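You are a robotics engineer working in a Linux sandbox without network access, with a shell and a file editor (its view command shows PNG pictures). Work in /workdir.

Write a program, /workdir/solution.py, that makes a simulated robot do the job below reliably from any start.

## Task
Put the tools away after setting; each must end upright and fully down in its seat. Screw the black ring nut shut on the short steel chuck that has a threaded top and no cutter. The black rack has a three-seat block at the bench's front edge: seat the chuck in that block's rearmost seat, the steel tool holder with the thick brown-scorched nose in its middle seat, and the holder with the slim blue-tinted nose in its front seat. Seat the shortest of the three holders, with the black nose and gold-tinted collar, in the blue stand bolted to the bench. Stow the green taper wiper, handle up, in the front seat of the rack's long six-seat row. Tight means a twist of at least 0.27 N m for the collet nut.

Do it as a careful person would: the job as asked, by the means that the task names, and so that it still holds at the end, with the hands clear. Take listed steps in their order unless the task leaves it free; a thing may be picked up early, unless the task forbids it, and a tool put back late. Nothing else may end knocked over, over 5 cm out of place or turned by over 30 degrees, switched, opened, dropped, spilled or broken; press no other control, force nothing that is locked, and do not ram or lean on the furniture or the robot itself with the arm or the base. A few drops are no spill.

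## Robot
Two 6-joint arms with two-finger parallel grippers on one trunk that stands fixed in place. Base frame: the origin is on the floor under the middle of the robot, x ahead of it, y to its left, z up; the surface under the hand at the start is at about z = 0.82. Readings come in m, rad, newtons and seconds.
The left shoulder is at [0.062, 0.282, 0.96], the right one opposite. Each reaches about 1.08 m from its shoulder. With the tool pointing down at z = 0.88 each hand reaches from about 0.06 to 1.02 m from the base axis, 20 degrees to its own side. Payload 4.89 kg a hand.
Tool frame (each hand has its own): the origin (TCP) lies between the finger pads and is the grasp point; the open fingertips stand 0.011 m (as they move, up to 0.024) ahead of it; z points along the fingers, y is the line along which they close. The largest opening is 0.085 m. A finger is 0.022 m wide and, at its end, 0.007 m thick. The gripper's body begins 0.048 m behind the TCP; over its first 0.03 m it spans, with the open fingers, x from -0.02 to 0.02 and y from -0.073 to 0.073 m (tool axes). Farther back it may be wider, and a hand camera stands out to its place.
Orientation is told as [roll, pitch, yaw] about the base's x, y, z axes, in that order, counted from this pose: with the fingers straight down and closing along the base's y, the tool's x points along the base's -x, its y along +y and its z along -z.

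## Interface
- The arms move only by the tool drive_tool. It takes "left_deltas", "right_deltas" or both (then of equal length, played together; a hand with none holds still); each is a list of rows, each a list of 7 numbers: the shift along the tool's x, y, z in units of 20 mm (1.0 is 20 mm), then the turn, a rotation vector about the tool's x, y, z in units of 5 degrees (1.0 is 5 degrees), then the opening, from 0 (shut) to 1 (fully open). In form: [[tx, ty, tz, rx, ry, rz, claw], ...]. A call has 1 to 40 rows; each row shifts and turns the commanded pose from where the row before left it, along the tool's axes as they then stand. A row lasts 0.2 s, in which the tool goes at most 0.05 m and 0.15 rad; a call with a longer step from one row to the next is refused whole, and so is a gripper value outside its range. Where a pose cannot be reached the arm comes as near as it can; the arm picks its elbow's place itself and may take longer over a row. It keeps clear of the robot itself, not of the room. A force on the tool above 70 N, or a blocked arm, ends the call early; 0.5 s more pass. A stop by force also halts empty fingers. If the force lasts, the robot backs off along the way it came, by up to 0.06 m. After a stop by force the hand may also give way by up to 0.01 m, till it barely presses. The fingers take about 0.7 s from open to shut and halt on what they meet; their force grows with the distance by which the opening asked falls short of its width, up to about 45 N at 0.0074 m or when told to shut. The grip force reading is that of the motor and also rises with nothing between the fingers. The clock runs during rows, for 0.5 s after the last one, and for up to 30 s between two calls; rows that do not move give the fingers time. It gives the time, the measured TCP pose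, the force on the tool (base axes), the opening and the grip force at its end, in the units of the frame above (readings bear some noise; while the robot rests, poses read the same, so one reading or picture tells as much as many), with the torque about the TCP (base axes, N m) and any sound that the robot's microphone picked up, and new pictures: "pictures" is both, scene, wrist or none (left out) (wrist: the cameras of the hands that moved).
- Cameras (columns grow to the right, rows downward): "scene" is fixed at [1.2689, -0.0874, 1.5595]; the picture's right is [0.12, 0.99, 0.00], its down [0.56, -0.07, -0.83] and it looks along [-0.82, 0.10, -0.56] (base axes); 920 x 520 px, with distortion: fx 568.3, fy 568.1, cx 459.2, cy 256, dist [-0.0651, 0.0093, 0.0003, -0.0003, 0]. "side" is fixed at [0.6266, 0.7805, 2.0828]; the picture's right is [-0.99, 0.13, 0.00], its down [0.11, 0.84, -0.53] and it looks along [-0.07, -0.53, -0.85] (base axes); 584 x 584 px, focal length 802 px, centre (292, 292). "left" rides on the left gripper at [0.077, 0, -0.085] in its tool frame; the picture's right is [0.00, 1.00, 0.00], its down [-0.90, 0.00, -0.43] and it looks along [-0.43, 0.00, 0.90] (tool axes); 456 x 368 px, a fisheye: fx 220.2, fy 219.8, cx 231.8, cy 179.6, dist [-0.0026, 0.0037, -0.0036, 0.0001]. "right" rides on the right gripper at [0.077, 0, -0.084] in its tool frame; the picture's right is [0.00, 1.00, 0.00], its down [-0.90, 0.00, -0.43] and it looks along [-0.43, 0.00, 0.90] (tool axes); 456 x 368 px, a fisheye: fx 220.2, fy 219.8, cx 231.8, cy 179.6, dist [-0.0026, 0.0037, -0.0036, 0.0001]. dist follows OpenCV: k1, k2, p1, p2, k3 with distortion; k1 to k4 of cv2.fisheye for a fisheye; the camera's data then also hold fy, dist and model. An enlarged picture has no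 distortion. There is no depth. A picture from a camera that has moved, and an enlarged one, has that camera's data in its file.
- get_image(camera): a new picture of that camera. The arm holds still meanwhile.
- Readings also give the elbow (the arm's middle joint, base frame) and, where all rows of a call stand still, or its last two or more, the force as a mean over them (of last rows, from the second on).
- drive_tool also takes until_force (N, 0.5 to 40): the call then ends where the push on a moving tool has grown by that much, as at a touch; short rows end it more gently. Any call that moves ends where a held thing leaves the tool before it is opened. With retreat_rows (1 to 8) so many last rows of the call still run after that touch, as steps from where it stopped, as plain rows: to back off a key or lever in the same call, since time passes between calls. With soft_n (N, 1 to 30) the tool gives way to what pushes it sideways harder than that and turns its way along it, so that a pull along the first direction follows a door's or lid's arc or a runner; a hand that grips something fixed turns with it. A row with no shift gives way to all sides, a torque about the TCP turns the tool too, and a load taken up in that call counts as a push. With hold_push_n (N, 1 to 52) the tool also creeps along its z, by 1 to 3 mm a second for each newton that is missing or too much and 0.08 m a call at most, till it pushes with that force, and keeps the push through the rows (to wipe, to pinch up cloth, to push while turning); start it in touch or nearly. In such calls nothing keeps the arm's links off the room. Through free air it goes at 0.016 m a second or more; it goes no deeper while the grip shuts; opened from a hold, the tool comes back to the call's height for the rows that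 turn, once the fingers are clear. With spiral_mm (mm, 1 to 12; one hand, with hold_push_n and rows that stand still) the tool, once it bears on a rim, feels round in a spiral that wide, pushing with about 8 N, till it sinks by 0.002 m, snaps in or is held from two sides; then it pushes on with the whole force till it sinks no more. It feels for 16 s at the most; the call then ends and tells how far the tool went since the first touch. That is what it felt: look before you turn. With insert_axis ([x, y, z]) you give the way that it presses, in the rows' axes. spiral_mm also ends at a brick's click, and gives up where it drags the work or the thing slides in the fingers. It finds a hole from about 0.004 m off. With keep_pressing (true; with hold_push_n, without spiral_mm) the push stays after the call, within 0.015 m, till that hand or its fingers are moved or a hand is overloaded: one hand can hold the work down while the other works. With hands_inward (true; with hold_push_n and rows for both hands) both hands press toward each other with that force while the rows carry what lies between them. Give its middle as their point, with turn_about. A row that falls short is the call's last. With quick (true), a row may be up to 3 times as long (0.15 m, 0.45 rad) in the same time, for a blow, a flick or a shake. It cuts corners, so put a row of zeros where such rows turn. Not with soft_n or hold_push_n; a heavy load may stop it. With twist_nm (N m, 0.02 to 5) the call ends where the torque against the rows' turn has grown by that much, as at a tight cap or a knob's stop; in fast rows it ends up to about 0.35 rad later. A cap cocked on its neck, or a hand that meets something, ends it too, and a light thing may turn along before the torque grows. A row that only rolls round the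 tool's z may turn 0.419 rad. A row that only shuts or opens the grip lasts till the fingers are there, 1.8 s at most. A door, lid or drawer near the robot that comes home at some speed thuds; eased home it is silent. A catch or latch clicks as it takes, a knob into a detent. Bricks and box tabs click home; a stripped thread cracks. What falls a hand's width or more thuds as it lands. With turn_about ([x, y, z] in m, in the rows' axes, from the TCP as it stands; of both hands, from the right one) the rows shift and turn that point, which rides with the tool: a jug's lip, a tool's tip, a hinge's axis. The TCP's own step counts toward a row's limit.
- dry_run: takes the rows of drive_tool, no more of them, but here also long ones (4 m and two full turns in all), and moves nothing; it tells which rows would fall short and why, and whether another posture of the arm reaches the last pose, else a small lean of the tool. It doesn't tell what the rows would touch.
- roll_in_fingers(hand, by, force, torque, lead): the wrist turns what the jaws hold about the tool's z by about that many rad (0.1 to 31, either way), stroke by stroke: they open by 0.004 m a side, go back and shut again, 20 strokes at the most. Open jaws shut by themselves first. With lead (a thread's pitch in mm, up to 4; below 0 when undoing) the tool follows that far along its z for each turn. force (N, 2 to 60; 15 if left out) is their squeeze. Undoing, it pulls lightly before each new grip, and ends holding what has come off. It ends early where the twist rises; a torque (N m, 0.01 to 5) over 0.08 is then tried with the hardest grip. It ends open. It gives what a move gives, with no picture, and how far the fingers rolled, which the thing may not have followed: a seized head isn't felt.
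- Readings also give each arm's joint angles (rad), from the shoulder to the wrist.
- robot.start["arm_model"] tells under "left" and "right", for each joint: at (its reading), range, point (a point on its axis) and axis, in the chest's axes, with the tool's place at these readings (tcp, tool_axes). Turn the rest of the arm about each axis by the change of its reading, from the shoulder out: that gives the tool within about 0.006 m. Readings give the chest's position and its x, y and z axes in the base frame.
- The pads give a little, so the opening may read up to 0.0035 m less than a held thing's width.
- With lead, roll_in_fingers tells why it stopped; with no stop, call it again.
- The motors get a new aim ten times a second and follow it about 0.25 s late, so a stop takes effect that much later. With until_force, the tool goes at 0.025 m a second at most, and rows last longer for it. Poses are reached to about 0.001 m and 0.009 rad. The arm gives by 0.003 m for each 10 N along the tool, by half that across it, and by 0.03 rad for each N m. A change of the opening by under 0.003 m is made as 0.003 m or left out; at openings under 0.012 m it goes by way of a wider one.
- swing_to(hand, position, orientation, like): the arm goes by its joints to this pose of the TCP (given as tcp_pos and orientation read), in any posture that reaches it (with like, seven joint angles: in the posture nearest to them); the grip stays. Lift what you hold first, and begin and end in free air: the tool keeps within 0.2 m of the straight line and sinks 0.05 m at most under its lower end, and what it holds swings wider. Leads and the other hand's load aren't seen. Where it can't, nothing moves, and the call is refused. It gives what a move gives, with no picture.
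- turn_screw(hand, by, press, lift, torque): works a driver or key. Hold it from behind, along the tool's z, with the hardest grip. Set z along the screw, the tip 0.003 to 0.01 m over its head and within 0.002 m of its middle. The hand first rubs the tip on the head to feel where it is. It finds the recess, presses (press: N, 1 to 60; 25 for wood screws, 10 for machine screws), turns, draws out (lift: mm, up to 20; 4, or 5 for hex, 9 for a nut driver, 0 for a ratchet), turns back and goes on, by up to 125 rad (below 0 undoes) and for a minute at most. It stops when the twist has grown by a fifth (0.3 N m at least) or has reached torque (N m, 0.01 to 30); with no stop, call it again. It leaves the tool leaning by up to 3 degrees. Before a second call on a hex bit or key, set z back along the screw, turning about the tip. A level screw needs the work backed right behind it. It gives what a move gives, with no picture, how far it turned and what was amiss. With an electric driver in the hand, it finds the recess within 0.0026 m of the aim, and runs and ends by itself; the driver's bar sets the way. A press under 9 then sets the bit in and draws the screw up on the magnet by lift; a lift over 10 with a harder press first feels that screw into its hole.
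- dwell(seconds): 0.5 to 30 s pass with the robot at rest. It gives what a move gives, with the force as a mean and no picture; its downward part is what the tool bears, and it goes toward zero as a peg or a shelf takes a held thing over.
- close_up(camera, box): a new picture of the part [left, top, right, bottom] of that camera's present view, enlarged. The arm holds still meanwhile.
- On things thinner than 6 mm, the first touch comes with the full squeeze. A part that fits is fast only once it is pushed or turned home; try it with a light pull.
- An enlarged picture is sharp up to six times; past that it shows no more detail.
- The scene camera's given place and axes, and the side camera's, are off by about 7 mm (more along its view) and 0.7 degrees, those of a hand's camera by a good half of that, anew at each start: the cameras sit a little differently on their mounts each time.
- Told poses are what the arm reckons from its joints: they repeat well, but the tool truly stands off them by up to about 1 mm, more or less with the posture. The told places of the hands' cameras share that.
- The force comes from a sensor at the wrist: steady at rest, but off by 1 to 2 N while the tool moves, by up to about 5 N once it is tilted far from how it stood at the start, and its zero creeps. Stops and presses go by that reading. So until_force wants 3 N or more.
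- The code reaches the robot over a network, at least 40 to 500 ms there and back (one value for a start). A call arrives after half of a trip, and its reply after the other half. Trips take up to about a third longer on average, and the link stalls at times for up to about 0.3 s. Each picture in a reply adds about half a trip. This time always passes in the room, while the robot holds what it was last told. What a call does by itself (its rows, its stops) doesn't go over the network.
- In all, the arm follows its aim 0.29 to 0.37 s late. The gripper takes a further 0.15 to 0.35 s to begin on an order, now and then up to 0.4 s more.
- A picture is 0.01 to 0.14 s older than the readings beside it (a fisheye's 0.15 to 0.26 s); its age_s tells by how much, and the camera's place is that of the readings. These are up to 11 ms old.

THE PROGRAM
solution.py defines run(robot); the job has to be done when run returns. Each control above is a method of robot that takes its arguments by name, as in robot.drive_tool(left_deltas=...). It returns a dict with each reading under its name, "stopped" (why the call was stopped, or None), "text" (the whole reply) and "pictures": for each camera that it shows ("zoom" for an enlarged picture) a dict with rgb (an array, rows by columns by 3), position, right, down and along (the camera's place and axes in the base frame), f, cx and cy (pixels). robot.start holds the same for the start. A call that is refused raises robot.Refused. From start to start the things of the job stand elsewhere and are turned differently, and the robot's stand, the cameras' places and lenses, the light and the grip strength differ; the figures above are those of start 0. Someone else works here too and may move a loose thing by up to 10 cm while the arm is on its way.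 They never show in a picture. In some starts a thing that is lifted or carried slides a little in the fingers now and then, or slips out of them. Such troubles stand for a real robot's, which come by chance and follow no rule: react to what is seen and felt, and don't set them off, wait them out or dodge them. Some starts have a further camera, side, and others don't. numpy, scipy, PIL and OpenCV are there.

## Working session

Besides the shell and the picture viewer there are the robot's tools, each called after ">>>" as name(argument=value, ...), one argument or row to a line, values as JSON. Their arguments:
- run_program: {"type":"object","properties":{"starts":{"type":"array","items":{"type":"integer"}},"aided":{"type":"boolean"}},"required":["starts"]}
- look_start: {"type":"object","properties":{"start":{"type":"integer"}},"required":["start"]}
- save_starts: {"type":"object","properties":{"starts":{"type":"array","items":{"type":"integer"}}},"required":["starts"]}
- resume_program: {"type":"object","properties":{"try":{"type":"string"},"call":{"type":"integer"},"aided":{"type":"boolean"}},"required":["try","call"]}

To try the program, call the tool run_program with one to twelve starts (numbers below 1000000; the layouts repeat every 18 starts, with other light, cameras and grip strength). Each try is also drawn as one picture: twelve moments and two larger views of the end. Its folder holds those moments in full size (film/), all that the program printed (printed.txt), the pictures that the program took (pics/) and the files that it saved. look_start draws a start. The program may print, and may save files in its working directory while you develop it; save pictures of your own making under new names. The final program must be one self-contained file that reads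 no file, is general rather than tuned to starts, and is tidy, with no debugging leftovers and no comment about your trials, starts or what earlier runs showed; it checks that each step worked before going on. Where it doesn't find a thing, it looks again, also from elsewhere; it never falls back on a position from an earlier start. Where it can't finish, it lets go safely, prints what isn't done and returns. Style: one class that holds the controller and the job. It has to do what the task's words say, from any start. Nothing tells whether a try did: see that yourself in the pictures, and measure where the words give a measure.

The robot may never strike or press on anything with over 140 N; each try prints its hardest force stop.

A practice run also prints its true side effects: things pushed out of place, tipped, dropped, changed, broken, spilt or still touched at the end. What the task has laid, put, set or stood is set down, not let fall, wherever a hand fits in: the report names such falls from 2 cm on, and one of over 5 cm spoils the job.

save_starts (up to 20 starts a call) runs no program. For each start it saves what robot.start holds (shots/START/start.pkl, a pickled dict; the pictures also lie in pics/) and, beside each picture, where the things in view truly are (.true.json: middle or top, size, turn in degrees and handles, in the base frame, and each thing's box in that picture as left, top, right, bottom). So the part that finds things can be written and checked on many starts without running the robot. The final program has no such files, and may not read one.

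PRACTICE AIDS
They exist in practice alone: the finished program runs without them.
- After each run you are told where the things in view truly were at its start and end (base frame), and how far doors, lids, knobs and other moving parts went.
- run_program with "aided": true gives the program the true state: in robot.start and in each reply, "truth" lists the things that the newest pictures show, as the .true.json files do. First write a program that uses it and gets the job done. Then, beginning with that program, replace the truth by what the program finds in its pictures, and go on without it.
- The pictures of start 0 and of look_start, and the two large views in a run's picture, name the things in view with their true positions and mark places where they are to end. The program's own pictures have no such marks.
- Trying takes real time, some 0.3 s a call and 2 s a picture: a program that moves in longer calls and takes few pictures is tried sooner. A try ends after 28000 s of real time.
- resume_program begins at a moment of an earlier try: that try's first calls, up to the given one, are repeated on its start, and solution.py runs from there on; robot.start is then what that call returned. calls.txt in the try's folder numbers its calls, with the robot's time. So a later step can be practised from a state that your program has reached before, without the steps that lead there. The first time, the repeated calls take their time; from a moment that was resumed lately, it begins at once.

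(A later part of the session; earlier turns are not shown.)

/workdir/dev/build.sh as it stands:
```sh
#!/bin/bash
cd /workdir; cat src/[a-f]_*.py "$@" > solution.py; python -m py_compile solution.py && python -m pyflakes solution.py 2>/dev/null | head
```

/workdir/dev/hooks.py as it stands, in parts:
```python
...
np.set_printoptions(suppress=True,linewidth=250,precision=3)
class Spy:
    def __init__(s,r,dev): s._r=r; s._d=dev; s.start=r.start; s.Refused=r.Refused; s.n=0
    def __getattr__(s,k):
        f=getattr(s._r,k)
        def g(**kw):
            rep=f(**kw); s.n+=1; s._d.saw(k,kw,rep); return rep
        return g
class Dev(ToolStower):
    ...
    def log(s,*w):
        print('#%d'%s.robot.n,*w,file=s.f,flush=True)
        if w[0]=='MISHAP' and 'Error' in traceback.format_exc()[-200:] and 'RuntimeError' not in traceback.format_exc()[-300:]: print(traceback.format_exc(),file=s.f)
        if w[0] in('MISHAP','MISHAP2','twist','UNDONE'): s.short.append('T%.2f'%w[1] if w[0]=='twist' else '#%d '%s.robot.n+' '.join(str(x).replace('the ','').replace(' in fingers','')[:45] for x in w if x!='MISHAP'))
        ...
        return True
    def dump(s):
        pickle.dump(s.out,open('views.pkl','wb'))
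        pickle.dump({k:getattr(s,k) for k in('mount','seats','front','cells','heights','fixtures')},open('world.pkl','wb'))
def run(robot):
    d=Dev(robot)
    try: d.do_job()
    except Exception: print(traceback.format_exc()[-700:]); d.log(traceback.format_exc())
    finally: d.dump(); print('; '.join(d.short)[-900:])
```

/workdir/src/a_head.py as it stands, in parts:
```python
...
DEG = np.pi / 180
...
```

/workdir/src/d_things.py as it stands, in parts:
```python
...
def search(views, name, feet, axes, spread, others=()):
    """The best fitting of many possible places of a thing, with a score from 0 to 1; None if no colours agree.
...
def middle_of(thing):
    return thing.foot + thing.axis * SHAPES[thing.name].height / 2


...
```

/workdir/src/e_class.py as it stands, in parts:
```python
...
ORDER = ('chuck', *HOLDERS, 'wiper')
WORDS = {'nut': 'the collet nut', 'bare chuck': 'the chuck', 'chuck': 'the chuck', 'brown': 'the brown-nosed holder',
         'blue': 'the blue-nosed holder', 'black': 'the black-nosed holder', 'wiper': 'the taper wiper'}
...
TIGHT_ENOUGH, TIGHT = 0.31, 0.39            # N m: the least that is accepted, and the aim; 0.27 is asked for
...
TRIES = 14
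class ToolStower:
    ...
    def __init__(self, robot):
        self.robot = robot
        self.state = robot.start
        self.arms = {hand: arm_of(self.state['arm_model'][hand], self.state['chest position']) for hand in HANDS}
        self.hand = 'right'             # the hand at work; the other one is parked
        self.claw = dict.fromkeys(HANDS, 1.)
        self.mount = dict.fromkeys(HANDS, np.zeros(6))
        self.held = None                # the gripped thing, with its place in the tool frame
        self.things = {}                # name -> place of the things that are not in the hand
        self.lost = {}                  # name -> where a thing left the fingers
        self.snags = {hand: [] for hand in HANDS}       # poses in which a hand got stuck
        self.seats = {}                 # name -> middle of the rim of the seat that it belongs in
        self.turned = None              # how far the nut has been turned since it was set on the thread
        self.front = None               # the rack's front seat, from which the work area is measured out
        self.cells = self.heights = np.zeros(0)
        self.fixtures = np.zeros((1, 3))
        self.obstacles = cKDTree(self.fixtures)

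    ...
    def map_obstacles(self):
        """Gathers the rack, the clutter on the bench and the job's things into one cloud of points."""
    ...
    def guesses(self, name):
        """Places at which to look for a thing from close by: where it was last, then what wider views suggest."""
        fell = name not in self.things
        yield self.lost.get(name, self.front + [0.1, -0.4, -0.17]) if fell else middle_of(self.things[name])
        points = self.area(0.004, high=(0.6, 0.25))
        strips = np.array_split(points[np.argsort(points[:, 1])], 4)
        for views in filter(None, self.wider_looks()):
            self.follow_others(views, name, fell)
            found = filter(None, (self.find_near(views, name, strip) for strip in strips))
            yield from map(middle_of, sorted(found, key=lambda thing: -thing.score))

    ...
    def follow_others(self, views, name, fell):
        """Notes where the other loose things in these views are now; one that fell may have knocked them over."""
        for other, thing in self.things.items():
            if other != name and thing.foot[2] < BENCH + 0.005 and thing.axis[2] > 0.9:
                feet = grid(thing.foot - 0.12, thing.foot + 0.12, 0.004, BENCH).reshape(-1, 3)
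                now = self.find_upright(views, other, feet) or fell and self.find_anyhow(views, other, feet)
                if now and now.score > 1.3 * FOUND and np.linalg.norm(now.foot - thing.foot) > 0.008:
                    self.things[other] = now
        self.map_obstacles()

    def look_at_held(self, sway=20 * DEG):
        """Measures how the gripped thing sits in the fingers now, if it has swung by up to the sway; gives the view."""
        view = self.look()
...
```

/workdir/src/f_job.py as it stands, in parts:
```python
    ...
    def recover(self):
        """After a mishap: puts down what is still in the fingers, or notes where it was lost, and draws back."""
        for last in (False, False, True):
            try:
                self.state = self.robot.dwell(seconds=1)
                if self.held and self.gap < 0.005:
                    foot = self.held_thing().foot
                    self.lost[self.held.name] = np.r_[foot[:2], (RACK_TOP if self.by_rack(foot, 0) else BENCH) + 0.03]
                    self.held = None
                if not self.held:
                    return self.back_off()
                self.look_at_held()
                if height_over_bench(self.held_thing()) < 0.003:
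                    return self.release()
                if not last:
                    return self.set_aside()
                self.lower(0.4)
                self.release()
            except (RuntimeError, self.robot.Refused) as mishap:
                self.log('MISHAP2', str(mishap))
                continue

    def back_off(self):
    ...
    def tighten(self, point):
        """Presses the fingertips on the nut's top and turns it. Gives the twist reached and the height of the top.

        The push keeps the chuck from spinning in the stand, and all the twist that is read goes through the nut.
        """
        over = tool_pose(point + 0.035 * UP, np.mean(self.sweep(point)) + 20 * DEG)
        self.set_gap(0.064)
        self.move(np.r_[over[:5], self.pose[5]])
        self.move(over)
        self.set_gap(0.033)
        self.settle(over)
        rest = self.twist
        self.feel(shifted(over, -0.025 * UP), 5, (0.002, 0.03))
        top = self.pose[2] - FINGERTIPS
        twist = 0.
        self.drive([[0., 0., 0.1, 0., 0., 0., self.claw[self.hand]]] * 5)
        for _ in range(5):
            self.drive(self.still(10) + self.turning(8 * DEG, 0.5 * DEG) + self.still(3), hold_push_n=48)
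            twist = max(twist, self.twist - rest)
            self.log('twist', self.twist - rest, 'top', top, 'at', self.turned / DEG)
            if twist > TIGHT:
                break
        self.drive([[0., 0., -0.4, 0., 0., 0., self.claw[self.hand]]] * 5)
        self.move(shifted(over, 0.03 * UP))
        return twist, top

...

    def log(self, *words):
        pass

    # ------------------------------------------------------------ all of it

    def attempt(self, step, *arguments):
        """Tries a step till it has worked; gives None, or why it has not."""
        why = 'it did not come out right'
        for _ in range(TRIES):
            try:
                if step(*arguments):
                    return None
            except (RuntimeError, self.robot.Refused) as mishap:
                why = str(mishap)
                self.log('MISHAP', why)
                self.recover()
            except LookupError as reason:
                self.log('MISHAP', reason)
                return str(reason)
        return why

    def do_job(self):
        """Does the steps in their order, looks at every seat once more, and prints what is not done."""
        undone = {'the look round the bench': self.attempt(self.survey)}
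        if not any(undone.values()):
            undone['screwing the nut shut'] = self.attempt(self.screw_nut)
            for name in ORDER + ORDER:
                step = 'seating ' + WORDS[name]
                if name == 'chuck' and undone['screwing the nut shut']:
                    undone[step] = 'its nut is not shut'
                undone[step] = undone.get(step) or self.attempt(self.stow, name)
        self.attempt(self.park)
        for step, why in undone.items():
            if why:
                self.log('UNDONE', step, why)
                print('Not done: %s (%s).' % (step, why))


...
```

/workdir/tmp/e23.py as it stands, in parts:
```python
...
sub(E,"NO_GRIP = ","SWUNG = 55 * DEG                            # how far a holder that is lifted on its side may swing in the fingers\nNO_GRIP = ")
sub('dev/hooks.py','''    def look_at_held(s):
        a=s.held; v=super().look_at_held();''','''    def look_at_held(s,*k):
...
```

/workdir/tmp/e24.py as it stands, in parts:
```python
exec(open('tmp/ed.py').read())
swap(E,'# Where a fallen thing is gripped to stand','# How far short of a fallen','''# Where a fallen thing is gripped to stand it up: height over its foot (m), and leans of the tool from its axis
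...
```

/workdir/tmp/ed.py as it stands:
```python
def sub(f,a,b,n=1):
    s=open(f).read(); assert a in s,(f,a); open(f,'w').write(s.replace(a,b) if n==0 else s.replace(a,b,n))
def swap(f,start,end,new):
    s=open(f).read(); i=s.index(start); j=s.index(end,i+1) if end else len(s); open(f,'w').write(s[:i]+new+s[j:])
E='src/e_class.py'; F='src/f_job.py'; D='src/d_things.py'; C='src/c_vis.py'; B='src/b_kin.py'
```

>>> run_program(
  starts=[18,25,27,28,29,31,32,33,34,35,36,37],
  aided=true,
)

```text
start 18: the program ran to its end; ended at 944 s after 382 calls; force stops 0; side effects: none; picture: runs/020_start18/film.png
truly, at the start (base frame, m): collet chuck middle [0.72, 0.12, 0.882], turned -90.0 degrees; taper wiper middle [0.467, 0.138, 0.873], turned 21.0 degrees; rack seat 7 top [0.47, 0.455, 1.008], turned -90.0 degrees; rack seat 3 top [0.654, 0.317, 1.008], turned -90.0 degrees; tool holder middle [0.523, -0.378, 0.907], turned 161.0 degrees; rack seat 2 top [0.549, 0.311, 1.008], turned -90.0 degrees; tool holder middle [0.513, -0.161, 0.912], turned 80.0 degrees; rack seat 1 top [0.462, 0.303, 1.008], turned -90.0 degrees; tool holder middle [0.546, 0.008, 0.897], turned 134.0 degrees; assembly stand top [0.72, 0.12, 0.832], turned -90.0 degrees
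truly, at the end (base frame, m): collet chuck middle [0.654, 0.317, 1.057], turned -88.0 degrees; taper wiper middle [0.471, 0.455, 1.064], turned 27.0 degrees; rack seat 7 top [0.47, 0.455, 1.008], turned -90.0 degrees; rack seat 3 top [0.654, 0.317, 1.008], turned -90.0 degrees; tool holder middle [0.549, 0.311, 1.095], turned -89.0 degrees; rack seat 2 top [0.549, 0.311, 1.008], turned -90.0 degrees; tool holder middle [0.462, 0.304, 1.1], turned 141.0 degrees; rack seat 1 top [0.462, 0.303, 1.008], turned -90.0 degrees; tool holder middle [0.72, 0.12, 0.91], turned 102.0 degrees; assembly stand top [0.72, 0.12, 0.832], turned -90.0 degrees
truly, parts that move: measure button slides from 0 (shut) to 4 (open) mm: -0 at the start, -0 to -0 on the way, -0 at the end; runout button slides from 0 (shut) to 4 (open) mm: -0 at the start, -0 to -0 on the way, -0 at the end; main switch turns from 0 (shut) to 90 (open) degrees: 90 at the start, 90 to 90 on the way, 90 at the end; clamp switch turns from 0 (shut) to 90 (open) degrees: 0 at the start, 0 to 0 on the way, 0 at the end; bench scale tare button slides from 0 (shut) to 2 (open) mm: -0 at the start, -0 to -0 on the way, -0 at the end
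T0.47; #129 brown-nosed holder slipped; brown@91; #222 black-nosed holder slipped; black@78; black@90; #320 black-nosed holder slipped

start 25: the program ran to its end; ended at 506 s after 249 calls; force stops 0; side effects: none; picture: runs/020_start25/film.png
truly, at the start (base frame, m): collet chuck middle [0.77, 0.07, 0.882], turned -90.0 degrees; taper wiper middle [0.455, 0.042, 0.873], turned -87.0 degrees; rack seat 7 top [0.52, 0.405, 1.008], turned -90.0 degrees; rack seat 3 top [0.704, 0.267, 1.008], turned -90.0 degrees; tool holder middle [0.581, -0.404, 0.907], turned -171.0 degrees; rack seat 2 top [0.599, 0.261, 1.008], turned -90.0 degrees; tool holder middle [0.575, -0.2, 0.912], turned -90.0 degrees; rack seat 1 top [0.512, 0.253, 1.008], turned -90.0 degrees; tool holder middle [0.619, -0.048, 0.897], turned -114.0 degrees; assembly stand top [0.77, 0.07, 0.832], turned -90.0 degrees
truly, at the end (base frame, m): collet chuck middle [0.705, 0.267, 1.057], turned -83.0 degrees; taper wiper middle [0.52, 0.405, 1.064], turned -76.0 degrees; rack seat 7 top [0.52, 0.405, 1.008], turned -90.0 degrees; rack seat 3 top [0.704, 0.267, 1.008], turned -90.0 degrees; tool holder middle [0.6, 0.261, 1.095], turned -17.0 degrees; rack seat 2 top [0.599, 0.261, 1.008], turned -90.0 degrees; tool holder middle [0.512, 0.254, 1.1], turned -29.0 degrees; rack seat 1 top [0.512, 0.253, 1.008], turned -90.0 degrees; tool holder middle [0.77, 0.07, 0.91], turned -113.0 degrees; assembly stand top [0.77, 0.07, 0.832], turned -90.0 degrees
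truly, parts that move: measure button slides from 0 (shut) to 4 (open) mm: -0 at the start, -0 to -0 on the way, -0 at the end; runout button slides from 0 (shut) to 4 (open) mm: -0 at the start, -0 to -0 on the way, -0 at the end
T0.31; T0.46; #123 brown-nosed holder slipped; brown@90

start 27: the program ran to its end; ended at 562 s after 274 calls; force stops 0; side effects: none; picture: runs/020_start27/film.png
truly, at the start (base frame, m): collet chuck middle [0.77, 0.07, 0.882], turned -90.0 degrees; taper wiper middle [0.566, 0.076, 0.873], turned 117.0 degrees; rack seat 7 top [0.52, 0.405, 1.008], turned -90.0 degrees; rack seat 3 top [0.704, 0.267, 1.008], turned -90.0 degrees; tool holder middle [0.585, -0.357, 0.907], turned -33.0 degrees; rack seat 2 top [0.599, 0.261, 1.008], turned -90.0 degrees; tool holder middle [0.584, -0.159, 0.912], turned 15.0 degrees; rack seat 1 top [0.512, 0.253, 1.008], turned -90.0 degrees; tool holder middle [0.611, -0.04, 0.897], turned -171.0 degrees; assembly stand top [0.77, 0.07, 0.832], turned -90.0 degrees
truly, at the end (base frame, m): collet chuck middle [0.704, 0.267, 1.057], turned -80.0 degrees; taper wiper middle [0.52, 0.405, 1.064], turned 112.0 degrees; rack seat 7 top [0.52, 0.405, 1.008], turned -90.0 degrees; rack seat 3 top [0.704, 0.267, 1.008], turned -90.0 degrees; tool holder middle [0.599, 0.261, 1.095], turned 39.0 degrees; rack seat 2 top [0.599, 0.261, 1.008], turned -90.0 degrees; tool holder middle [0.512, 0.253, 1.1], turned 79.0 degrees; rack seat 1 top [0.512, 0.253, 1.008], turned -90.0 degrees; tool holder middle [0.771, 0.07, 0.91], turned -171.0 degrees; assembly stand top [0.77, 0.07, 0.832], turned -90.0 degrees
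#59 collet nut slipped; #81 collet nut slipped; T0.40; #227 taper wiper has moved; wiper moved 0.07

start 28: the program ran to its end; ended at 470 s after 210 calls; force stops 0; side effects: none; picture: runs/020_start28/film.png
truly, at the start (base frame, m): collet chuck middle [0.77, 0.07, 0.882], turned -90.0 degrees; taper wiper middle [0.472, 0.047, 0.873], turned -160.0 degrees; rack seat 7 top [0.52, 0.405, 1.008], turned -90.0 degrees; rack seat 3 top [0.704, 0.267, 1.008], turned -90.0 degrees; tool holder middle [0.574, -0.359, 0.907], turned 108.0 degrees; rack seat 2 top [0.599, 0.261, 1.008], turned -90.0 degrees; tool holder middle [0.572, -0.183, 0.912], turned 57.0 degrees; rack seat 1 top [0.512, 0.253, 1.008], turned -90.0 degrees; tool holder middle [0.62, -0.049, 0.897], turned -136.0 degrees; assembly stand top [0.77, 0.07, 0.832], turned -90.0 degrees
truly, at the end (base frame, m): collet chuck middle [0.703, 0.267, 1.057], turned -100.0 degrees; taper wiper middle [0.52, 0.405, 1.064], turned -150.0 degrees; rack seat 7 top [0.52, 0.405, 1.008], turned -90.0 degrees; rack seat 3 top [0.704, 0.267, 1.008], turned -90.0 degrees; tool holder middle [0.599, 0.261, 1.095], turned -171.0 degrees; rack seat 2 top [0.599, 0.261, 1.008], turned -90.0 degrees; tool holder middle [0.512, 0.254, 1.1], turned 119.0 degrees; rack seat 1 top [0.512, 0.253, 1.008], turned -90.0 degrees; tool holder middle [0.77, 0.07, 0.91], turned -136.0 degrees; assembly stand top [0.77, 0.07, 0.832], turned -90.0 degrees
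T0.49

start 29: the program ran to its end; ended at 660 s after 323 calls; force stops 0; side effects: none; picture: runs/020_start29/film.png
truly, at the start (base frame, m): collet chuck middle [0.77, 0.07, 0.882], turned -90.0 degrees; taper wiper middle [0.626, 0.04, 0.873], turned -117.0 degrees; rack seat 7 top [0.52, 0.405, 1.008], turned -90.0 degrees; rack seat 3 top [0.704, 0.267, 1.008], turned -90.0 degrees; tool holder middle [0.57, -0.405, 0.907], turned 85.0 degrees; rack seat 2 top [0.599, 0.261, 1.008], turned -90.0 degrees; tool holder middle [0.569, -0.158, 0.912], turned 138.0 degrees; rack seat 1 top [0.512, 0.253, 1.008], turned -90.0 degrees; tool holder middle [0.527, -0.043, 0.897], turned -177.0 degrees; assembly stand top [0.77, 0.07, 0.832], turned -90.0 degrees
truly, at the end (base frame, m): collet chuck middle [0.705, 0.267, 1.057], turned -109.0 degrees; taper wiper middle [0.521, 0.405, 1.064], turned -86.0 degrees; rack seat 7 top [0.52, 0.405, 1.008], turned -90.0 degrees; rack seat 3 top [0.704, 0.267, 1.008], turned -90.0 degrees; tool holder middle [0.599, 0.26, 1.095], turned 158.0 degrees; rack seat 2 top [0.599, 0.261, 1.008], turned -90.0 degrees; tool holder middle [0.512, 0.253, 1.1], turned -162.0 degrees; rack seat 1 top [0.512, 0.253, 1.008], turned -90.0 degrees; tool holder middle [0.771, 0.07, 0.91], turned -122.0 degrees; assembly stand top [0.77, 0.07, 0.832], turned -90.0 degrees
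T0.45; #102 chuck slipped; #140 brown-nosed holder slipped; #160 brown-nosed holder slid; #178 brown-nosed holder slid; #196 brown-nosed holder slid; #259 black-nosed holder slipped

start 31: the program ran to its end; ended at 444 s after 209 calls; force stops 0; side effects: none; picture: runs/020_start31/film.png
truly, at the start (base frame, m): collet chuck middle [0.72, 0.12, 0.882], turned -90.0 degrees; taper wiper middle [0.435, 0.091, 0.873], turned 160.0 degrees; rack seat 7 top [0.47, 0.455, 1.008], turned -90.0 degrees; rack seat 3 top [0.654, 0.317, 1.008], turned -90.0 degrees; tool holder middle [0.532, -0.368, 0.907], turned 164.0 degrees; rack seat 2 top [0.549, 0.311, 1.008], turned -90.0 degrees; tool holder middle [0.519, -0.125, 0.912], turned -124.0 degrees; rack seat 1 top [0.462, 0.303, 1.008], turned -90.0 degrees; tool holder middle [0.561, 0.0, 0.897], turned 139.0 degrees; assembly stand top [0.72, 0.12, 0.832], turned -90.0 degrees
truly, at the end (base frame, m): collet chuck middle [0.654, 0.316, 1.057], turned -106.0 degrees; taper wiper middle [0.47, 0.454, 1.064], turned 179.0 degrees; rack seat 7 top [0.47, 0.455, 1.008], turned -90.0 degrees; rack seat 3 top [0.654, 0.317, 1.008], turned -90.0 degrees; tool holder middle [0.549, 0.312, 1.095], turned -96.0 degrees; rack seat 2 top [0.549, 0.311, 1.008], turned -90.0 degrees; tool holder middle [0.462, 0.304, 1.1], turned -64.0 degrees; rack seat 1 top [0.462, 0.303, 1.008], turned -90.0 degrees; tool holder middle [0.72, 0.12, 0.91], turned 139.0 degrees; assembly stand top [0.72, 0.12, 0.832], turned -90.0 degrees
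T0.54

start 32: the program ran to its end; ended at 505 s after 212 calls; force stops 0; side effects: none; picture: runs/020_start32/film.png
truly, at the start (base frame, m): collet chuck middle [0.72, 0.07, 0.882], turned -90.0 degrees; taper wiper middle [0.423, 0.074, 0.873], turned 126.0 degrees; rack seat 7 top [0.47, 0.405, 1.008], turned -90.0 degrees; rack seat 3 top [0.654, 0.267, 1.008], turned -90.0 degrees; tool holder middle [0.513, -0.399, 0.907], turned -165.0 degrees; rack seat 2 top [0.549, 0.261, 1.008], turned -90.0 degrees; tool holder middle [0.505, -0.195, 0.912], turned 11.0 degrees; rack seat 1 top [0.462, 0.253, 1.008], turned -90.0 degrees; tool holder middle [0.542, -0.061, 0.897], turned 127.0 degrees; assembly stand top [0.72, 0.07, 0.832], turned -90.0 degrees
truly, at the end (base frame, m): collet chuck middle [0.654, 0.267, 1.057], turned -88.0 degrees; taper wiper middle [0.47, 0.405, 1.064], turned 123.0 degrees; rack seat 7 top [0.47, 0.405, 1.008], turned -90.0 degrees; rack seat 3 top [0.654, 0.267, 1.008], turned -90.0 degrees; tool holder middle [0.549, 0.262, 1.095], turned -75.0 degrees; rack seat 2 top [0.549, 0.261, 1.008], turned -90.0 degrees; tool holder middle [0.462, 0.253, 1.1], turned 81.0 degrees; rack seat 1 top [0.462, 0.253, 1.008], turned -90.0 degrees; tool holder middle [0.72, 0.071, 0.91], turned 129.0 degrees; assembly stand top [0.72, 0.07, 0.832], turned -90.0 degrees
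T0.52

start 33: the program ran to its end; ended at 542 s after 215 calls; force stops 0; side effects: none; picture: runs/020_start33/film.png
truly, at the start (base frame, m): collet chuck middle [0.72, 0.07, 0.882], turned -90.0 degrees; taper wiper middle [0.485, 0.068, 0.873], turned -127.0 degrees; rack seat 7 top [0.47, 0.405, 1.008], turned -90.0 degrees; rack seat 3 top [0.654, 0.267, 1.008], turned -90.0 degrees; tool holder middle [0.531, -0.422, 0.907], turned 161.0 degrees; rack seat 2 top [0.549, 0.261, 1.008], turned -90.0 degrees; tool holder middle [0.521, -0.184, 0.912], turned 120.0 degrees; rack seat 1 top [0.462, 0.253, 1.008], turned -90.0 degrees; tool holder middle [0.53, -0.06, 0.897], turned -87.0 degrees; assembly stand top [0.72, 0.07, 0.832], turned -90.0 degrees
truly, at the end (base frame, m): collet chuck middle [0.654, 0.267, 1.057], turned -83.0 degrees; taper wiper middle [0.47, 0.404, 1.064], turned -117.0 degrees; rack seat 7 top [0.47, 0.405, 1.008], turned -90.0 degrees; rack seat 3 top [0.654, 0.267, 1.008], turned -90.0 degrees; tool holder middle [0.549, 0.261, 1.095], turned -110.0 degrees; rack seat 2 top [0.549, 0.261, 1.008], turned -90.0 degrees; tool holder middle [0.463, 0.254, 1.1], turned -170.0 degrees; rack seat 1 top [0.462, 0.253, 1.008], turned -90.0 degrees; tool holder middle [0.721, 0.069, 0.91], turned -76.0 degrees; assembly stand top [0.72, 0.07, 0.832], turned -90.0 degrees
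T0.38; T0.50

start 34: the program ran to its end; ended at 518 s after 239 calls; force stops 0; side effects: none; picture: runs/020_start34/film.png
truly, at the start (base frame, m): collet chuck middle [0.77, 0.07, 0.882], turned -90.0 degrees; taper wiper middle [0.631, 0.092, 0.873], turned 47.0 degrees; rack seat 7 top [0.52, 0.405, 1.008], turned -90.0 degrees; rack seat 3 top [0.704, 0.267, 1.008], turned -90.0 degrees; tool holder middle [0.579, -0.354, 0.907], turned -122.0 degrees; rack seat 2 top [0.599, 0.261, 1.008], turned -90.0 degrees; tool holder middle [0.561, -0.153, 0.912], turned 13.0 degrees; rack seat 1 top [0.512, 0.253, 1.008], turned -90.0 degrees; tool holder middle [0.582, -0.048, 0.897], turned -152.0 degrees; assembly stand top [0.77, 0.07, 0.832], turned -90.0 degrees
truly, at the end (base frame, m): collet chuck middle [0.704, 0.266, 1.057], turned -86.0 degrees; taper wiper middle [0.52, 0.404, 1.064], turned 47.0 degrees; rack seat 7 top [0.52, 0.405, 1.008], turned -90.0 degrees; rack seat 3 top [0.704, 0.267, 1.008], turned -90.0 degrees; tool holder middle [0.599, 0.261, 1.095], turned -51.0 degrees; rack seat 2 top [0.599, 0.261, 1.008], turned -90.0 degrees; tool holder middle [0.512, 0.254, 1.1], turned 74.0 degrees; rack seat 1 top [0.512, 0.253, 1.008], turned -90.0 degrees; tool holder middle [0.771, 0.07, 0.91], turned -151.0 degrees; assembly stand top [0.77, 0.07, 0.832], turned -90.0 degrees
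T0.49

start 35: the program ran to its end; ended at 487 s after 220 calls; force stops 0; side effects: none; picture: runs/020_start35/film.png
truly, at the start (base frame, m): collet chuck middle [0.77, 0.02, 0.882], turned -90.0 degrees; taper wiper middle [0.655, -0.036, 0.873], turned -84.0 degrees; rack seat 7 top [0.52, 0.355, 1.008], turned -90.0 degrees; rack seat 3 top [0.704, 0.217, 1.008], turned -90.0 degrees; tool holder middle [0.593, -0.328, 0.907], turned -135.0 degrees; rack seat 2 top [0.599, 0.211, 1.008], turned -90.0 degrees; tool holder middle [0.59, -0.2, 0.912], turned 66.0 degrees; rack seat 1 top [0.512, 0.203, 1.008], turned -90.0 degrees; tool holder middle [0.545, -0.092, 0.897], turned -25.0 degrees; assembly stand top [0.77, 0.02, 0.832], turned -90.0 degrees
truly, at the end (base frame, m): collet chuck middle [0.704, 0.216, 1.057], turned -88.0 degrees; taper wiper middle [0.52, 0.355, 1.064], turned -55.0 degrees; rack seat 7 top [0.52, 0.355, 1.008], turned -90.0 degrees; rack seat 3 top [0.704, 0.217, 1.008], turned -90.0 degrees; tool holder middle [0.6, 0.211, 1.095], turned -65.0 degrees; rack seat 2 top [0.599, 0.211, 1.008], turned -90.0 degrees; tool holder middle [0.512, 0.204, 1.1], turned 116.0 degrees; rack seat 1 top [0.512, 0.203, 1.008], turned -90.0 degrees; tool holder middle [0.77, 0.019, 0.91], turned -24.0 degrees; assembly stand top [0.77, 0.02, 0.832], turned -90.0 degrees
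truly, parts that move: bench scale tare button slides from 0 (shut) to 2 (open) mm: -0 at the start, -0 to -0 on the way, -0 at the end
T0.45

start 36: the program ran to its end; ended at 512 s after 253 calls; force stops 0; side effects: none; picture: runs/020_start36/film.png
truly, at the start (base frame, m): collet chuck middle [0.72, 0.12, 0.882], turned -90.0 degrees; taper wiper middle [0.467, 0.138, 0.873], turned 21.0 degrees; rack seat 7 top [0.47, 0.455, 1.008], turned -90.0 degrees; rack seat 3 top [0.654, 0.317, 1.008], turned -90.0 degrees; tool holder middle [0.523, -0.378, 0.907], turned 161.0 degrees; rack seat 2 top [0.549, 0.311, 1.008], turned -90.0 degrees; tool holder middle [0.513, -0.161, 0.912], turned 80.0 degrees; rack seat 1 top [0.462, 0.303, 1.008], turned -90.0 degrees; tool holder middle [0.546, 0.008, 0.897], turned 134.0 degrees; assembly stand top [0.72, 0.12, 0.832], turned -90.0 degrees
truly, at the end (base frame, m): collet chuck middle [0.653, 0.317, 1.057], turned -88.0 degrees; taper wiper middle [0.47, 0.455, 1.064], turned 34.0 degrees; rack seat 7 top [0.47, 0.455, 1.008], turned -90.0 degrees; rack seat 3 top [0.654, 0.317, 1.008], turned -90.0 degrees; tool holder middle [0.549, 0.311, 1.095], turned -100.0 degrees; rack seat 2 top [0.549, 0.311, 1.008], turned -90.0 degrees; tool holder middle [0.462, 0.303, 1.1], turned 141.0 degrees; rack seat 1 top [0.462, 0.303, 1.008], turned -90.0 degrees; tool holder middle [0.72, 0.119, 0.91], turned 132.0 degrees; assembly stand top [0.72, 0.12, 0.832], turned -90.0 degrees
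T0.41; #128 brown-nosed holder slid; #203 taper wiper has moved; wiper moved 0.10

start 37: the program ran to its end; ended at 566 s after 250 calls; force stops 0; side effects: none; picture: runs/020_start37/film.png
truly, at the start (base frame, m): collet chuck middle [0.72, 0.02, 0.882], turned -90.0 degrees; taper wiper middle [0.615, 0.004, 0.873], turned 161.0 degrees; rack seat 7 top [0.47, 0.355, 1.008], turned -90.0 degrees; rack seat 3 top [0.654, 0.217, 1.008], turned -90.0 degrees; tool holder middle [0.523, -0.465, 0.907], turned 117.0 degrees; rack seat 2 top [0.549, 0.211, 1.008], turned -90.0 degrees; tool holder middle [0.506, -0.244, 0.912], turned -88.0 degrees; rack seat 1 top [0.462, 0.203, 1.008], turned -90.0 degrees; tool holder middle [0.495, -0.11, 0.897], turned -90.0 degrees; assembly stand top [0.72, 0.02, 0.832], turned -90.0 degrees
truly, at the end (base frame, m): collet chuck middle [0.654, 0.217, 1.057], turned -90.0 degrees; taper wiper middle [0.47, 0.355, 1.064], turned -179.0 degrees; rack seat 7 top [0.47, 0.355, 1.008], turned -90.0 degrees; rack seat 3 top [0.654, 0.217, 1.008], turned -90.0 degrees; tool holder middle [0.549, 0.211, 1.095], turned -140.0 degrees; rack seat 2 top [0.549, 0.211, 1.008], turned -90.0 degrees; tool holder middle [0.461, 0.203, 1.1], turned -20.0 degrees; rack seat 1 top [0.462, 0.203, 1.008], turned -90.0 degrees; tool holder middle [0.721, 0.02, 0.91], turned -100.0 degrees; assembly stand top [0.72, 0.02, 0.832], turned -90.0 degrees
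truly, parts that move: bench scale tare button slides from 0 (shut) to 2 (open) mm: -0 at the start, -0 to -0 on the way, -0 at the end
T0.35; T0.50; #163 blue-nosed holder slid
```

```bash
cd /workdir; awk '/#140 MISHAP/,/#215 /' runs/020_start29/log.txt | grep -v "look \|recheck" | cut -c1-210 | head -60; grep -h "held" runs/020_*/log.txt | grep -v look_at | awk '{print}' | python -c "
import sys,re,numpy as np
E=[]
for l in sys.stdin:
    m=re.search(r'held (\w+) shift.*err \[(.*?)\] tilt (\S+) true (\S+)',l)
    if m: E.append((m[1],np.array(m[2].split(),float),float(m[3]),float(m[4]),l))
for n in ('nut','chuck','brown','blue','black','wiper'):
    e=np.array([x[1] for x in E if x[0]==n]); print(n,len(e),np.percentile(np.linalg.norm(e[:,:2],axis=1),[50,90,100]).round(1),np.percentile(abs(e[:,2]),[50,90,100]).round(1))
for x in E:
    if np.linalg.norm(x[1])>7: print(x[4].strip())
"
```

```text
#140 MISHAP the brown-nosed holder slipped in the fingers
#142 held brown shift [42.8  1.1 41.2] turn 0.5 err [ 1.2 -0.7 -0.4] tilt 0.3 true 0
   #143 t308 r 1  [0.5699, -0.4031, 0.9819] [  0.1 -44.8 -60.3] F [1.3, -0.8, -0.1] T [0.09, 0.1, -0.05] gap 0.0497 0.0 
   #144 t310 r 8  [0.5346, -0.3424, 1.0524] [  0.1 -44.8 -60.3] F [1.0, -0.9, 0.3] T [0.17, 0.1, -0.04] gap 0.0497 0.1 
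   #145 t313 r 8  [0.5345, -0.3644, 1.1094] [ -0.1 -20.2 -48.4] F [1.0, 0.0, 0.0] T [0.02, 0.11, -0.04] gap 0.0497 0.0 
   #147 t317 r 16  [0.5382, -0.4474, 1.1095] [  0.1 -20.3  51.8] F [-0.1, 0.4, 0.0] T [-0.05, -0.01, -0.01] gap 0.0497 0.1 
#148 located brown [ 0.571 -0.405  0.82 ] [0. 0. 1.] 0.41 err [ 1.3 -1.  -0. ] tilt 0.0 true 0
   #149 t319 r 1  [0.5382, -0.4474, 1.1094] [  0.1 -20.3  51.8] F [-0.1, 0.3, -0.1] T [-0.03, 0.0, -0.01] gap 0.0569 0.0 
   #150 t324 r 21  [0.5341, -0.3419, 0.9938] [ -0.1 -45.1 -59.8] F [1.3, -0.8, 0.3] T [0.13, 0.12, -0.06] gap 0.0569 0.1 
   #152 t326 r 5  [0.5539, -0.3757, 0.9548] [ -0.1 -45.1 -59.8] F [1.3, -0.2, 0.3] T [0.06, 0.13, -0.08] gap 0.0569 0.1 
   #154 t330 r 12 {'until_force': 7} [0.5701, -0.402, 0.9229] [  0.4 -44.8 -60.2] F [1.5, -0.5, 0.6] T [0.12, 0.14, -0.08] gap 0.0569 0.1 
   #155 t332 r 1  [0.5696, -0.4024, 0.9228] [  0.4 -44.8 -60.3] F [0.0, -1.8, 0.2] T [0.12, 0.11, -0.09] gap 0.0324 24.6 
   #156 t334 r 6  [0.5692, -0.4024, 0.9427] [  0.4 -44.9 -60.3] F [-0.2, -2.5, 1.7] T [0.11, 0.11, -0.1] gap 0.0292 24.6 
#157 held brown shift [-2.7  0.2 25.1] turn 8.5 err [-2.9  5.1  3.1] tilt 8.5 true 0
   #158 t336 r 8 {'until_force': 14} [0.5688, -0.4026, 0.9424] [  0.4 -45.2 -60.3] F [2.3, -1.4, 0.4] T [0.1, 0.05, -0.1] gap 0.0292 24.9 stopped in row 4 (right hand): the force on the tool changed by as much 
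   #159 t338 r 1  [0.5695, -0.4015, 0.9426] [ -0.1 -44.8 -60. ] F [1.7, -0.6, 0.0] T [0.09, 0.14, -0.1] gap 0.054 0.1 
   #160 t340 r 8  [0.5339, -0.3411, 1.0134] [  0.  -44.8 -60. ] F [1.9, -1.1, -0.7] T [0.07, 0.13, -0.11] gap 0.054 0.1 
#160 MISHAP the brown-nosed holder slid in the fingers
   #162 t343 r 1  [0.5339, -0.3412, 1.0134] [ -0.1 -44.7 -60. ] F [1.6, -0.8, -0.3] T [0.07, 0.12, -0.1] gap 0.054 0.1 
   #163 t345 r 6  [0.5049, -0.3318, 1.0916] [  0.4 -35.  -49.3] F [1.8, -0.5, 0.0] T [0.09, 0.16, -0.09] gap 0.054 0.1 
   #165 t349 r 15  [0.5255, -0.4349, 1.1126] [ -0.2 -19.7  26. ] F [0.3, 0.0, 0.4] T [-0.01, 0.04, 0.02] gap 0.054 0.0 
#166 located brown [ 0.578 -0.417  0.82 ] [0. 0. 1.] 0.47 err [ 0.7 -1.2 -0. ] tilt 0.0 true 0
   #167 t352 r 1  [0.5255, -0.4349, 1.1126] [ -0.2 -19.7  25.9] F [0.4, 0.1, 0.2] T [-0.01, 0.06, 0.02] gap 0.0569 0.0 
   #168 t356 r 17  [0.5402, -0.3533, 0.9941] [  0.1 -44.9 -59.8] F [1.3, -0.8, 0.8] T [0.18, 0.14, -0.05] gap 0.0569 0.1 
   #170 t359 r 5  [0.5604, -0.3873, 0.9547] [  0.3 -45.1 -60.5] F [1.1, 0.0, 0.7] T [0.1, 0.12, -0.07] gap 0.0569 0.1 
   #172 t362 r 12 {'until_force': 7} [0.5768, -0.4138, 0.9235] [ -0.1 -44.7 -59.7] F [1.4, -0.3, 0.5] T [0.09, 0.13, -0.08] gap 0.0569 0.1 
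   #173 t364 r 1  [0.5759, -0.4143, 0.9236] [  0.2 -44.8 -60. ] F [0.2, -2.0, 3.3] T [0.19, 0.08, -0.1] gap 0.0324 24.7 
   #174 t367 r 6  [0.577, -0.4148, 0.941] [ -0.2 -44.8 -59.6] F [1.4, -0.8, -9.8] T [0.09, 0.11, -0.1] gap 0.0281 24.4 
#175 held brown shift [15.5  0.2  7. ] turn 1.7 err [ 2.2 -3.3  0.5] tilt 1.8 true 4
   #176 t369 r 8 {'until_force': 14} [0.5774, -0.4157, 0.9406] [  0.1 -45.  -59.9] F [2.4, -2.1, -0.2] T [0.08, -0.03, -0.1] gap 0.0281 25.2 stopped in row 4 (right hand): the force on the tool changed by as mu
   #177 t370 r 1  [0.5765, -0.4148, 0.9406] [  0.  -45.  -59.8] F [1.9, -0.6, 0.5] T [0.12, 0.19, -0.13] gap 0.0527 0.1 
   #178 t373 r 8  [0.5412, -0.3534, 1.0117] [  0.  -45.  -59.8] F [1.4, -0.7, -0.1] T [0.08, 0.1, -0.08] gap 0.0527 0.1 
#178 MISHAP the brown-nosed holder slid in the fingers
   #180 t376 r 1  [0.5413, -0.3535, 1.0116] [  0.  -45.  -59.8] F [1.6, -0.7, 0.2] T [0.13, 0.13, -0.09] gap 0.0527 0.2 
   #181 t378 r 8  [0.5427, -0.3736, 1.1113] [  0.1 -19.7 -49.7] F [0.7, 0.0, -0.1] T [0.01, 0.08, -0.04] gap 0.0524 0.0 
   #183 t382 r 16  [0.5429, -0.4574, 1.1106] [ -0.3 -19.7  50.8] F [0.2, 0.3, 0.1] T [-0.05, 0.03, 0.0] gap 0.0524 0.1 
#184 located brown [ 0.577 -0.418  0.82 ] [0. 0. 1.] 0.42 err [ 1.1 -1.5 -0. ] tilt 0.0 true 0
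   #185 t385 r 1  [0.5429, -0.4574, 1.1106] [ -0.3 -19.7  50.8] F [0.1, 0.3, 0.3] T [-0.06, 0.03, -0.01] gap 0.0569 0.1 
   #186 t390 r 21  [0.5404, -0.3533, 0.9942] [ -0.1 -44.8 -59.7] F [1.5, -0.9, 0.7] T [0.17, 0.14, -0.07] gap 0.0563 0.1 
   #188 t392 r 5  [0.5601, -0.3882, 0.9541] [  0.2 -45.  -60.5] F [1.2, -0.3, 0.8] T [0.12, 0.13, -0.06] gap 0.0563 0.0 
   #190 t395 r 11 {'until_force': 7} [0.5758, -0.4153, 0.9231] [  0.1 -45.  -59.9] F [1.0, -0.5, 1.1] T [0.17, 0.14, -0.05] gap 0.0563 0.0 
   #191 t397 r 1  [0.5758, -0.4152, 0.9233] [  0.  -45.1 -59.9] F [-0.7, -2.4, 1.2] T [0.07, 0.1, -0.04] gap 0.032 24.0 
   #192 t399 r 6  [0.5754, -0.415, 0.943] [  0.3 -45.1 -60.1] F [0.0, -0.8, 0.0] T [0.11, 0.0, -0.1] gap 0.0288 24.0 
#193 held brown shift [13.  -0.1 14.6] turn 0.6 err [ 1.2 -1.2  0.2] tilt 0.6 true 0
   #194 t401 r 8 {'until_force': 14} [0.5751, -0.4152, 0.9427] [  0.2 -45.  -60.1] F [1.0, -1.1, 0.8] T [0.08, 0.09, -0.15] gap 0.0288 24.7 stopped in row 3 (right hand): the force on the tool changed by as muc
   #195 t402 r 1  [0.5753, -0.4144, 0.9426] [  0.2 -45.1 -60.1] F [1.5, -0.3, 0.3] T [0.08, 0.14, -0.1] gap 0.0524 0.1 
   #196 t405 r 8  [0.5397, -0.354, 1.0131] [  0.2 -45.  -60. ] F [1.4, -0.6, 0.1] T [0.1, 0.11, -0.09] gap 0.0524 0.1 
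#196 MISHAP the brown-nosed holder slid in the fingers
   #198 t408 r 1  [0.5397, -0.3539, 1.0131] [  0.2 -45.  -60.1] F [1.5, -0.7, 0.2] T [0.11, 0.13, -0.1] gap 0.0524 0.1 
   #199 t410 r 8  [0.5417, -0.3755, 1.11] [ -0.1 -19.7 -49.7] F [0.7, 0.2, -0.4] T [-0.03, 0.07, -0.04] gap 0.0524 0.2 
   #201 t414 r 16  [0.5428, -0.4591, 1.11] [ -0.3 -19.8  50.6] F [0.4, 0.4, 0.0] T [-0.05, 0.05, 0.03] gap 0.0524 0.1 
#202 located brown [ 0.577 -0.418  0.82 ] [0. 0. 1.] 0.41 err [ 1.  -0.7 -0. ] tilt 0.0 true 0
   #203 t417 r 1  [0.5427, -0.4591, 1.11] [ -0.3 -19.8  50.6] F [0.0, 0.3, 0.1] T [-0.05, 0.02, 0.0] gap 0.0563 0.1 
   #204 t422 r 20  [0.5405, -0.3536, 0.9939] [  0.4 -45.1 -60.6] F [1.4, -0.9, 0.7] T [0.16, 0.16, -0.07] gap 0.0563 0.0 
   #206 t424 r 5  [0.5598, -0.3878, 0.9539] [ -0.5 -44.8 -59.4] F [1.4, -0.1, 1.1] T [0.14, 0.18, -0.09] gap 0.0563 0.0 
   #208 t428 r 12 {'until_force': 7} [0.576, -0.415, 0.9227] [  0.5 -44.9 -60.7] F [1.0, -0.1, 0.8] T [0.1, 0.14, -0.06] gap 0.0563 0.1 
   #209 t429 r 1  [0.5756, -0.4153, 0.9229] [  0.7 -44.9 -60.9] F [0.3, -0.8, 0.7] T [0.23, 0.03, -0.05] gap 0.0324 25.0 
   #210 t431 r 6  [0.5756, -0.4151, 0.9418] [  0.4 -44.9 -60.6] F [1.3, -0.6, -10.8] T [0.11, 0.12, -0.09] gap 0.0324 24.6 
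#211 held brown shift [-1.2  1.1  1.3] turn 1.3 err [ 0.7 -0.8 -0.1] tilt 1.3 true 1
   #212 t435 r 14  [0.5753, -0.415, 1.1769] [  0.4 -44.9 -60.6] F [1.3, -0.1, -10.8] T [0.07, 0.13, -0.11] gap 0.032 24.9 
nut 12 [1.2 1.9 2.5] [0.8 1.3 1.5]
chuck 26 [1.2 2.4 2.8] [0.7 2.2 2.7]
brown 37 [ 1.4  6.1 10.4] [ 0.4  1.3 10. ]
blue 25 [1.4 1.9 2. ] [0.5 1.  1.2]
black 31 [1.2 2.1 2.3] [0.6 1.2 1.6]
wiper 30 [1.  2.3 2.8] [0.8 1.6 4. ]
#160 held brown shift [-34.3   1.   50.9] turn 39.3 err [  2.2  -6.  -10. ] tilt 51.6 true 45
#163 held brown shift [0.3 0.4 0.7] turn 1.5 err [ 6.2 -7.6 -1.2] tilt 1.0 true 6
#143 held brown shift [-32.7  -0.6  48.4] turn 37.3 err [ -5.1  -5.7 -10. ] tilt 52.5 true 44
#146 held brown shift [-0.7  0.4  1.3] turn 2.5 err [  3.  -10.   -1.4] tilt 1.9 true 8
```

```bash
cd /workdir; grep -ho "heard[^.]*" runs/020_*/log.txt | sed 's/[0-9.]\+/N/g' | sort | uniq -c | sort -rn | head; cat > tmp/e25.py <<'E'
exec(open('tmp/ed.py').read())
sub(F,'''            except (RuntimeError, self.robot.Refused) as mishap:
                self.log('MISHAP2', str(mishap))
                continue
''','''            except self.mishaps:
                continue
''')
sub(F,"""            self.log('twist', self.twist - rest, 'top', top, 'at', self.turned / DEG)
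""","")
sub(F,'''    def log(self, *words):
        pass

''','')
sub(F,'''            self.map_obstacles()
            return True
        if twist > TIGHT_ENOUGH or''','''            self.map_obstacles()
            print('The nut is shut with a twist of %.2f N m.' % twist)
            return True
        if twist > TIGHT_ENOUGH or''')
swap(F,'    def attempt(self','def run(robot)','''    def attempt(self, step, *arguments):
        """Tries a step till it has worked; gives None, or why it has not."""
        why = 'it did not come out right'
        for _ in range(TRIES):
            try:
                if step(*arguments):
                    return None
            except self.mishaps as mishap:
                why = str(mishap)
                print('Trying again: %s.' % why)
                self.recover()
            except LookupError as reason:
                self.recover()
                return str(reason)
        return why

    def do_job(self):
        """Does the steps in their order, looks at every seat once more, and prints what is not done."""
        undone = {'the whole job': self.attempt(self.survey)}
        if not any(undone.values()):
            undone['screwing the nut shut'] = self.attempt(self.screw_nut)
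            if undone['screwing the nut shut']:
                undone['seating the chuck'] = 'its nut is not shut'
            for name in ORDER + ORDER:
                step = 'seating ' + WORDS[name]
                undone[step] = undone.get(step) or self.attempt(self.stow, name)
        undone['drawing the hand back'] = self.attempt(self.park)
        print('\\n'.join('Not done: %s (%s).' % item for item in undone.items() if item[1]) or 'All is put away.')


''')
sub(E,'''        self.state = robot.start
''','''        self.mishaps = (RuntimeError, ValueError, robot.Refused)
        self.state = robot.start
''')
sub(E,'''        fell = name not in self.things
        yield self.lost.get(name, self.front + [0.1, -0.4, -0.17]) if fell else middle_of(self.things[name])
''','''        fell = name not in self.things
        if not fell:
            yield middle_of(self.things[name])
        elif name in self.lost:
            yield self.lost[name]
''')
# hooks
H='dev/hooks.py'
sub(H,'''    def dump(s):''','''    def attempt(s,step,*a):
        def f(*a):
            try: return step(*a)
            except Exception as e:
                s.log('MISHAP',str(e))
                if type(e) not in (RuntimeError,LookupError): print(traceback.format_exc(),file=s.f); s.short.append('EXC '+type(e).__name__)
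                raise
        return super().attempt(f,*a)
    def tighten(s,p):
        r=super().tighten(p); s.log('twist',r[0],'top',r[1],s.turned/DEG); return r
    def dump(s):''')
sub(H,"class Spy:","_print=print\ndef print(*a,**k):\n    if not str(a[0]).startswith(('Trying','The nut is')): _print(*a,**k)\nclass Spy:")
E
python tmp/e25.py; dev/build.sh; awk 'length>120{print FILENAME": "FNR": "length": "$0}' src/*.py
```

```text
      4 heard: thud
src/d_things.py: 13: 124:     'chuck': SHANK + FLANGE + NECK + [(83, 21), (83, 24.6), (101.5, 24.8), (105.2, 21.9), (105.2, 12.3), (60, 12), (60, 0)],
src/d_things.py: 122: 121:         colours *= np.linalg.norm(feet + axes * SHAPES[name].height / 2 - core_of(other)[:, None], axis=2).min(0) > 0.027
src/e_class.py: 131: 123:         distance = np.minimum(self.obstacles.query(centres, distance_upper_bound=0.11)[0], centres[..., 2] - BENCH + 0.002)
src/e_class.py: 148: 121:         return sum((ramp(apart(poses, snag), 0.1, 0.03) for snag in self.snags[hand or self.hand]), np.zeros(len(poses)))
src/e_class.py: 373: 122:                 thing = views and self.find_near(views, name, grid(near - 0.17, near + 0.17, 0.003, BENCH).reshape(-1, 3))
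```

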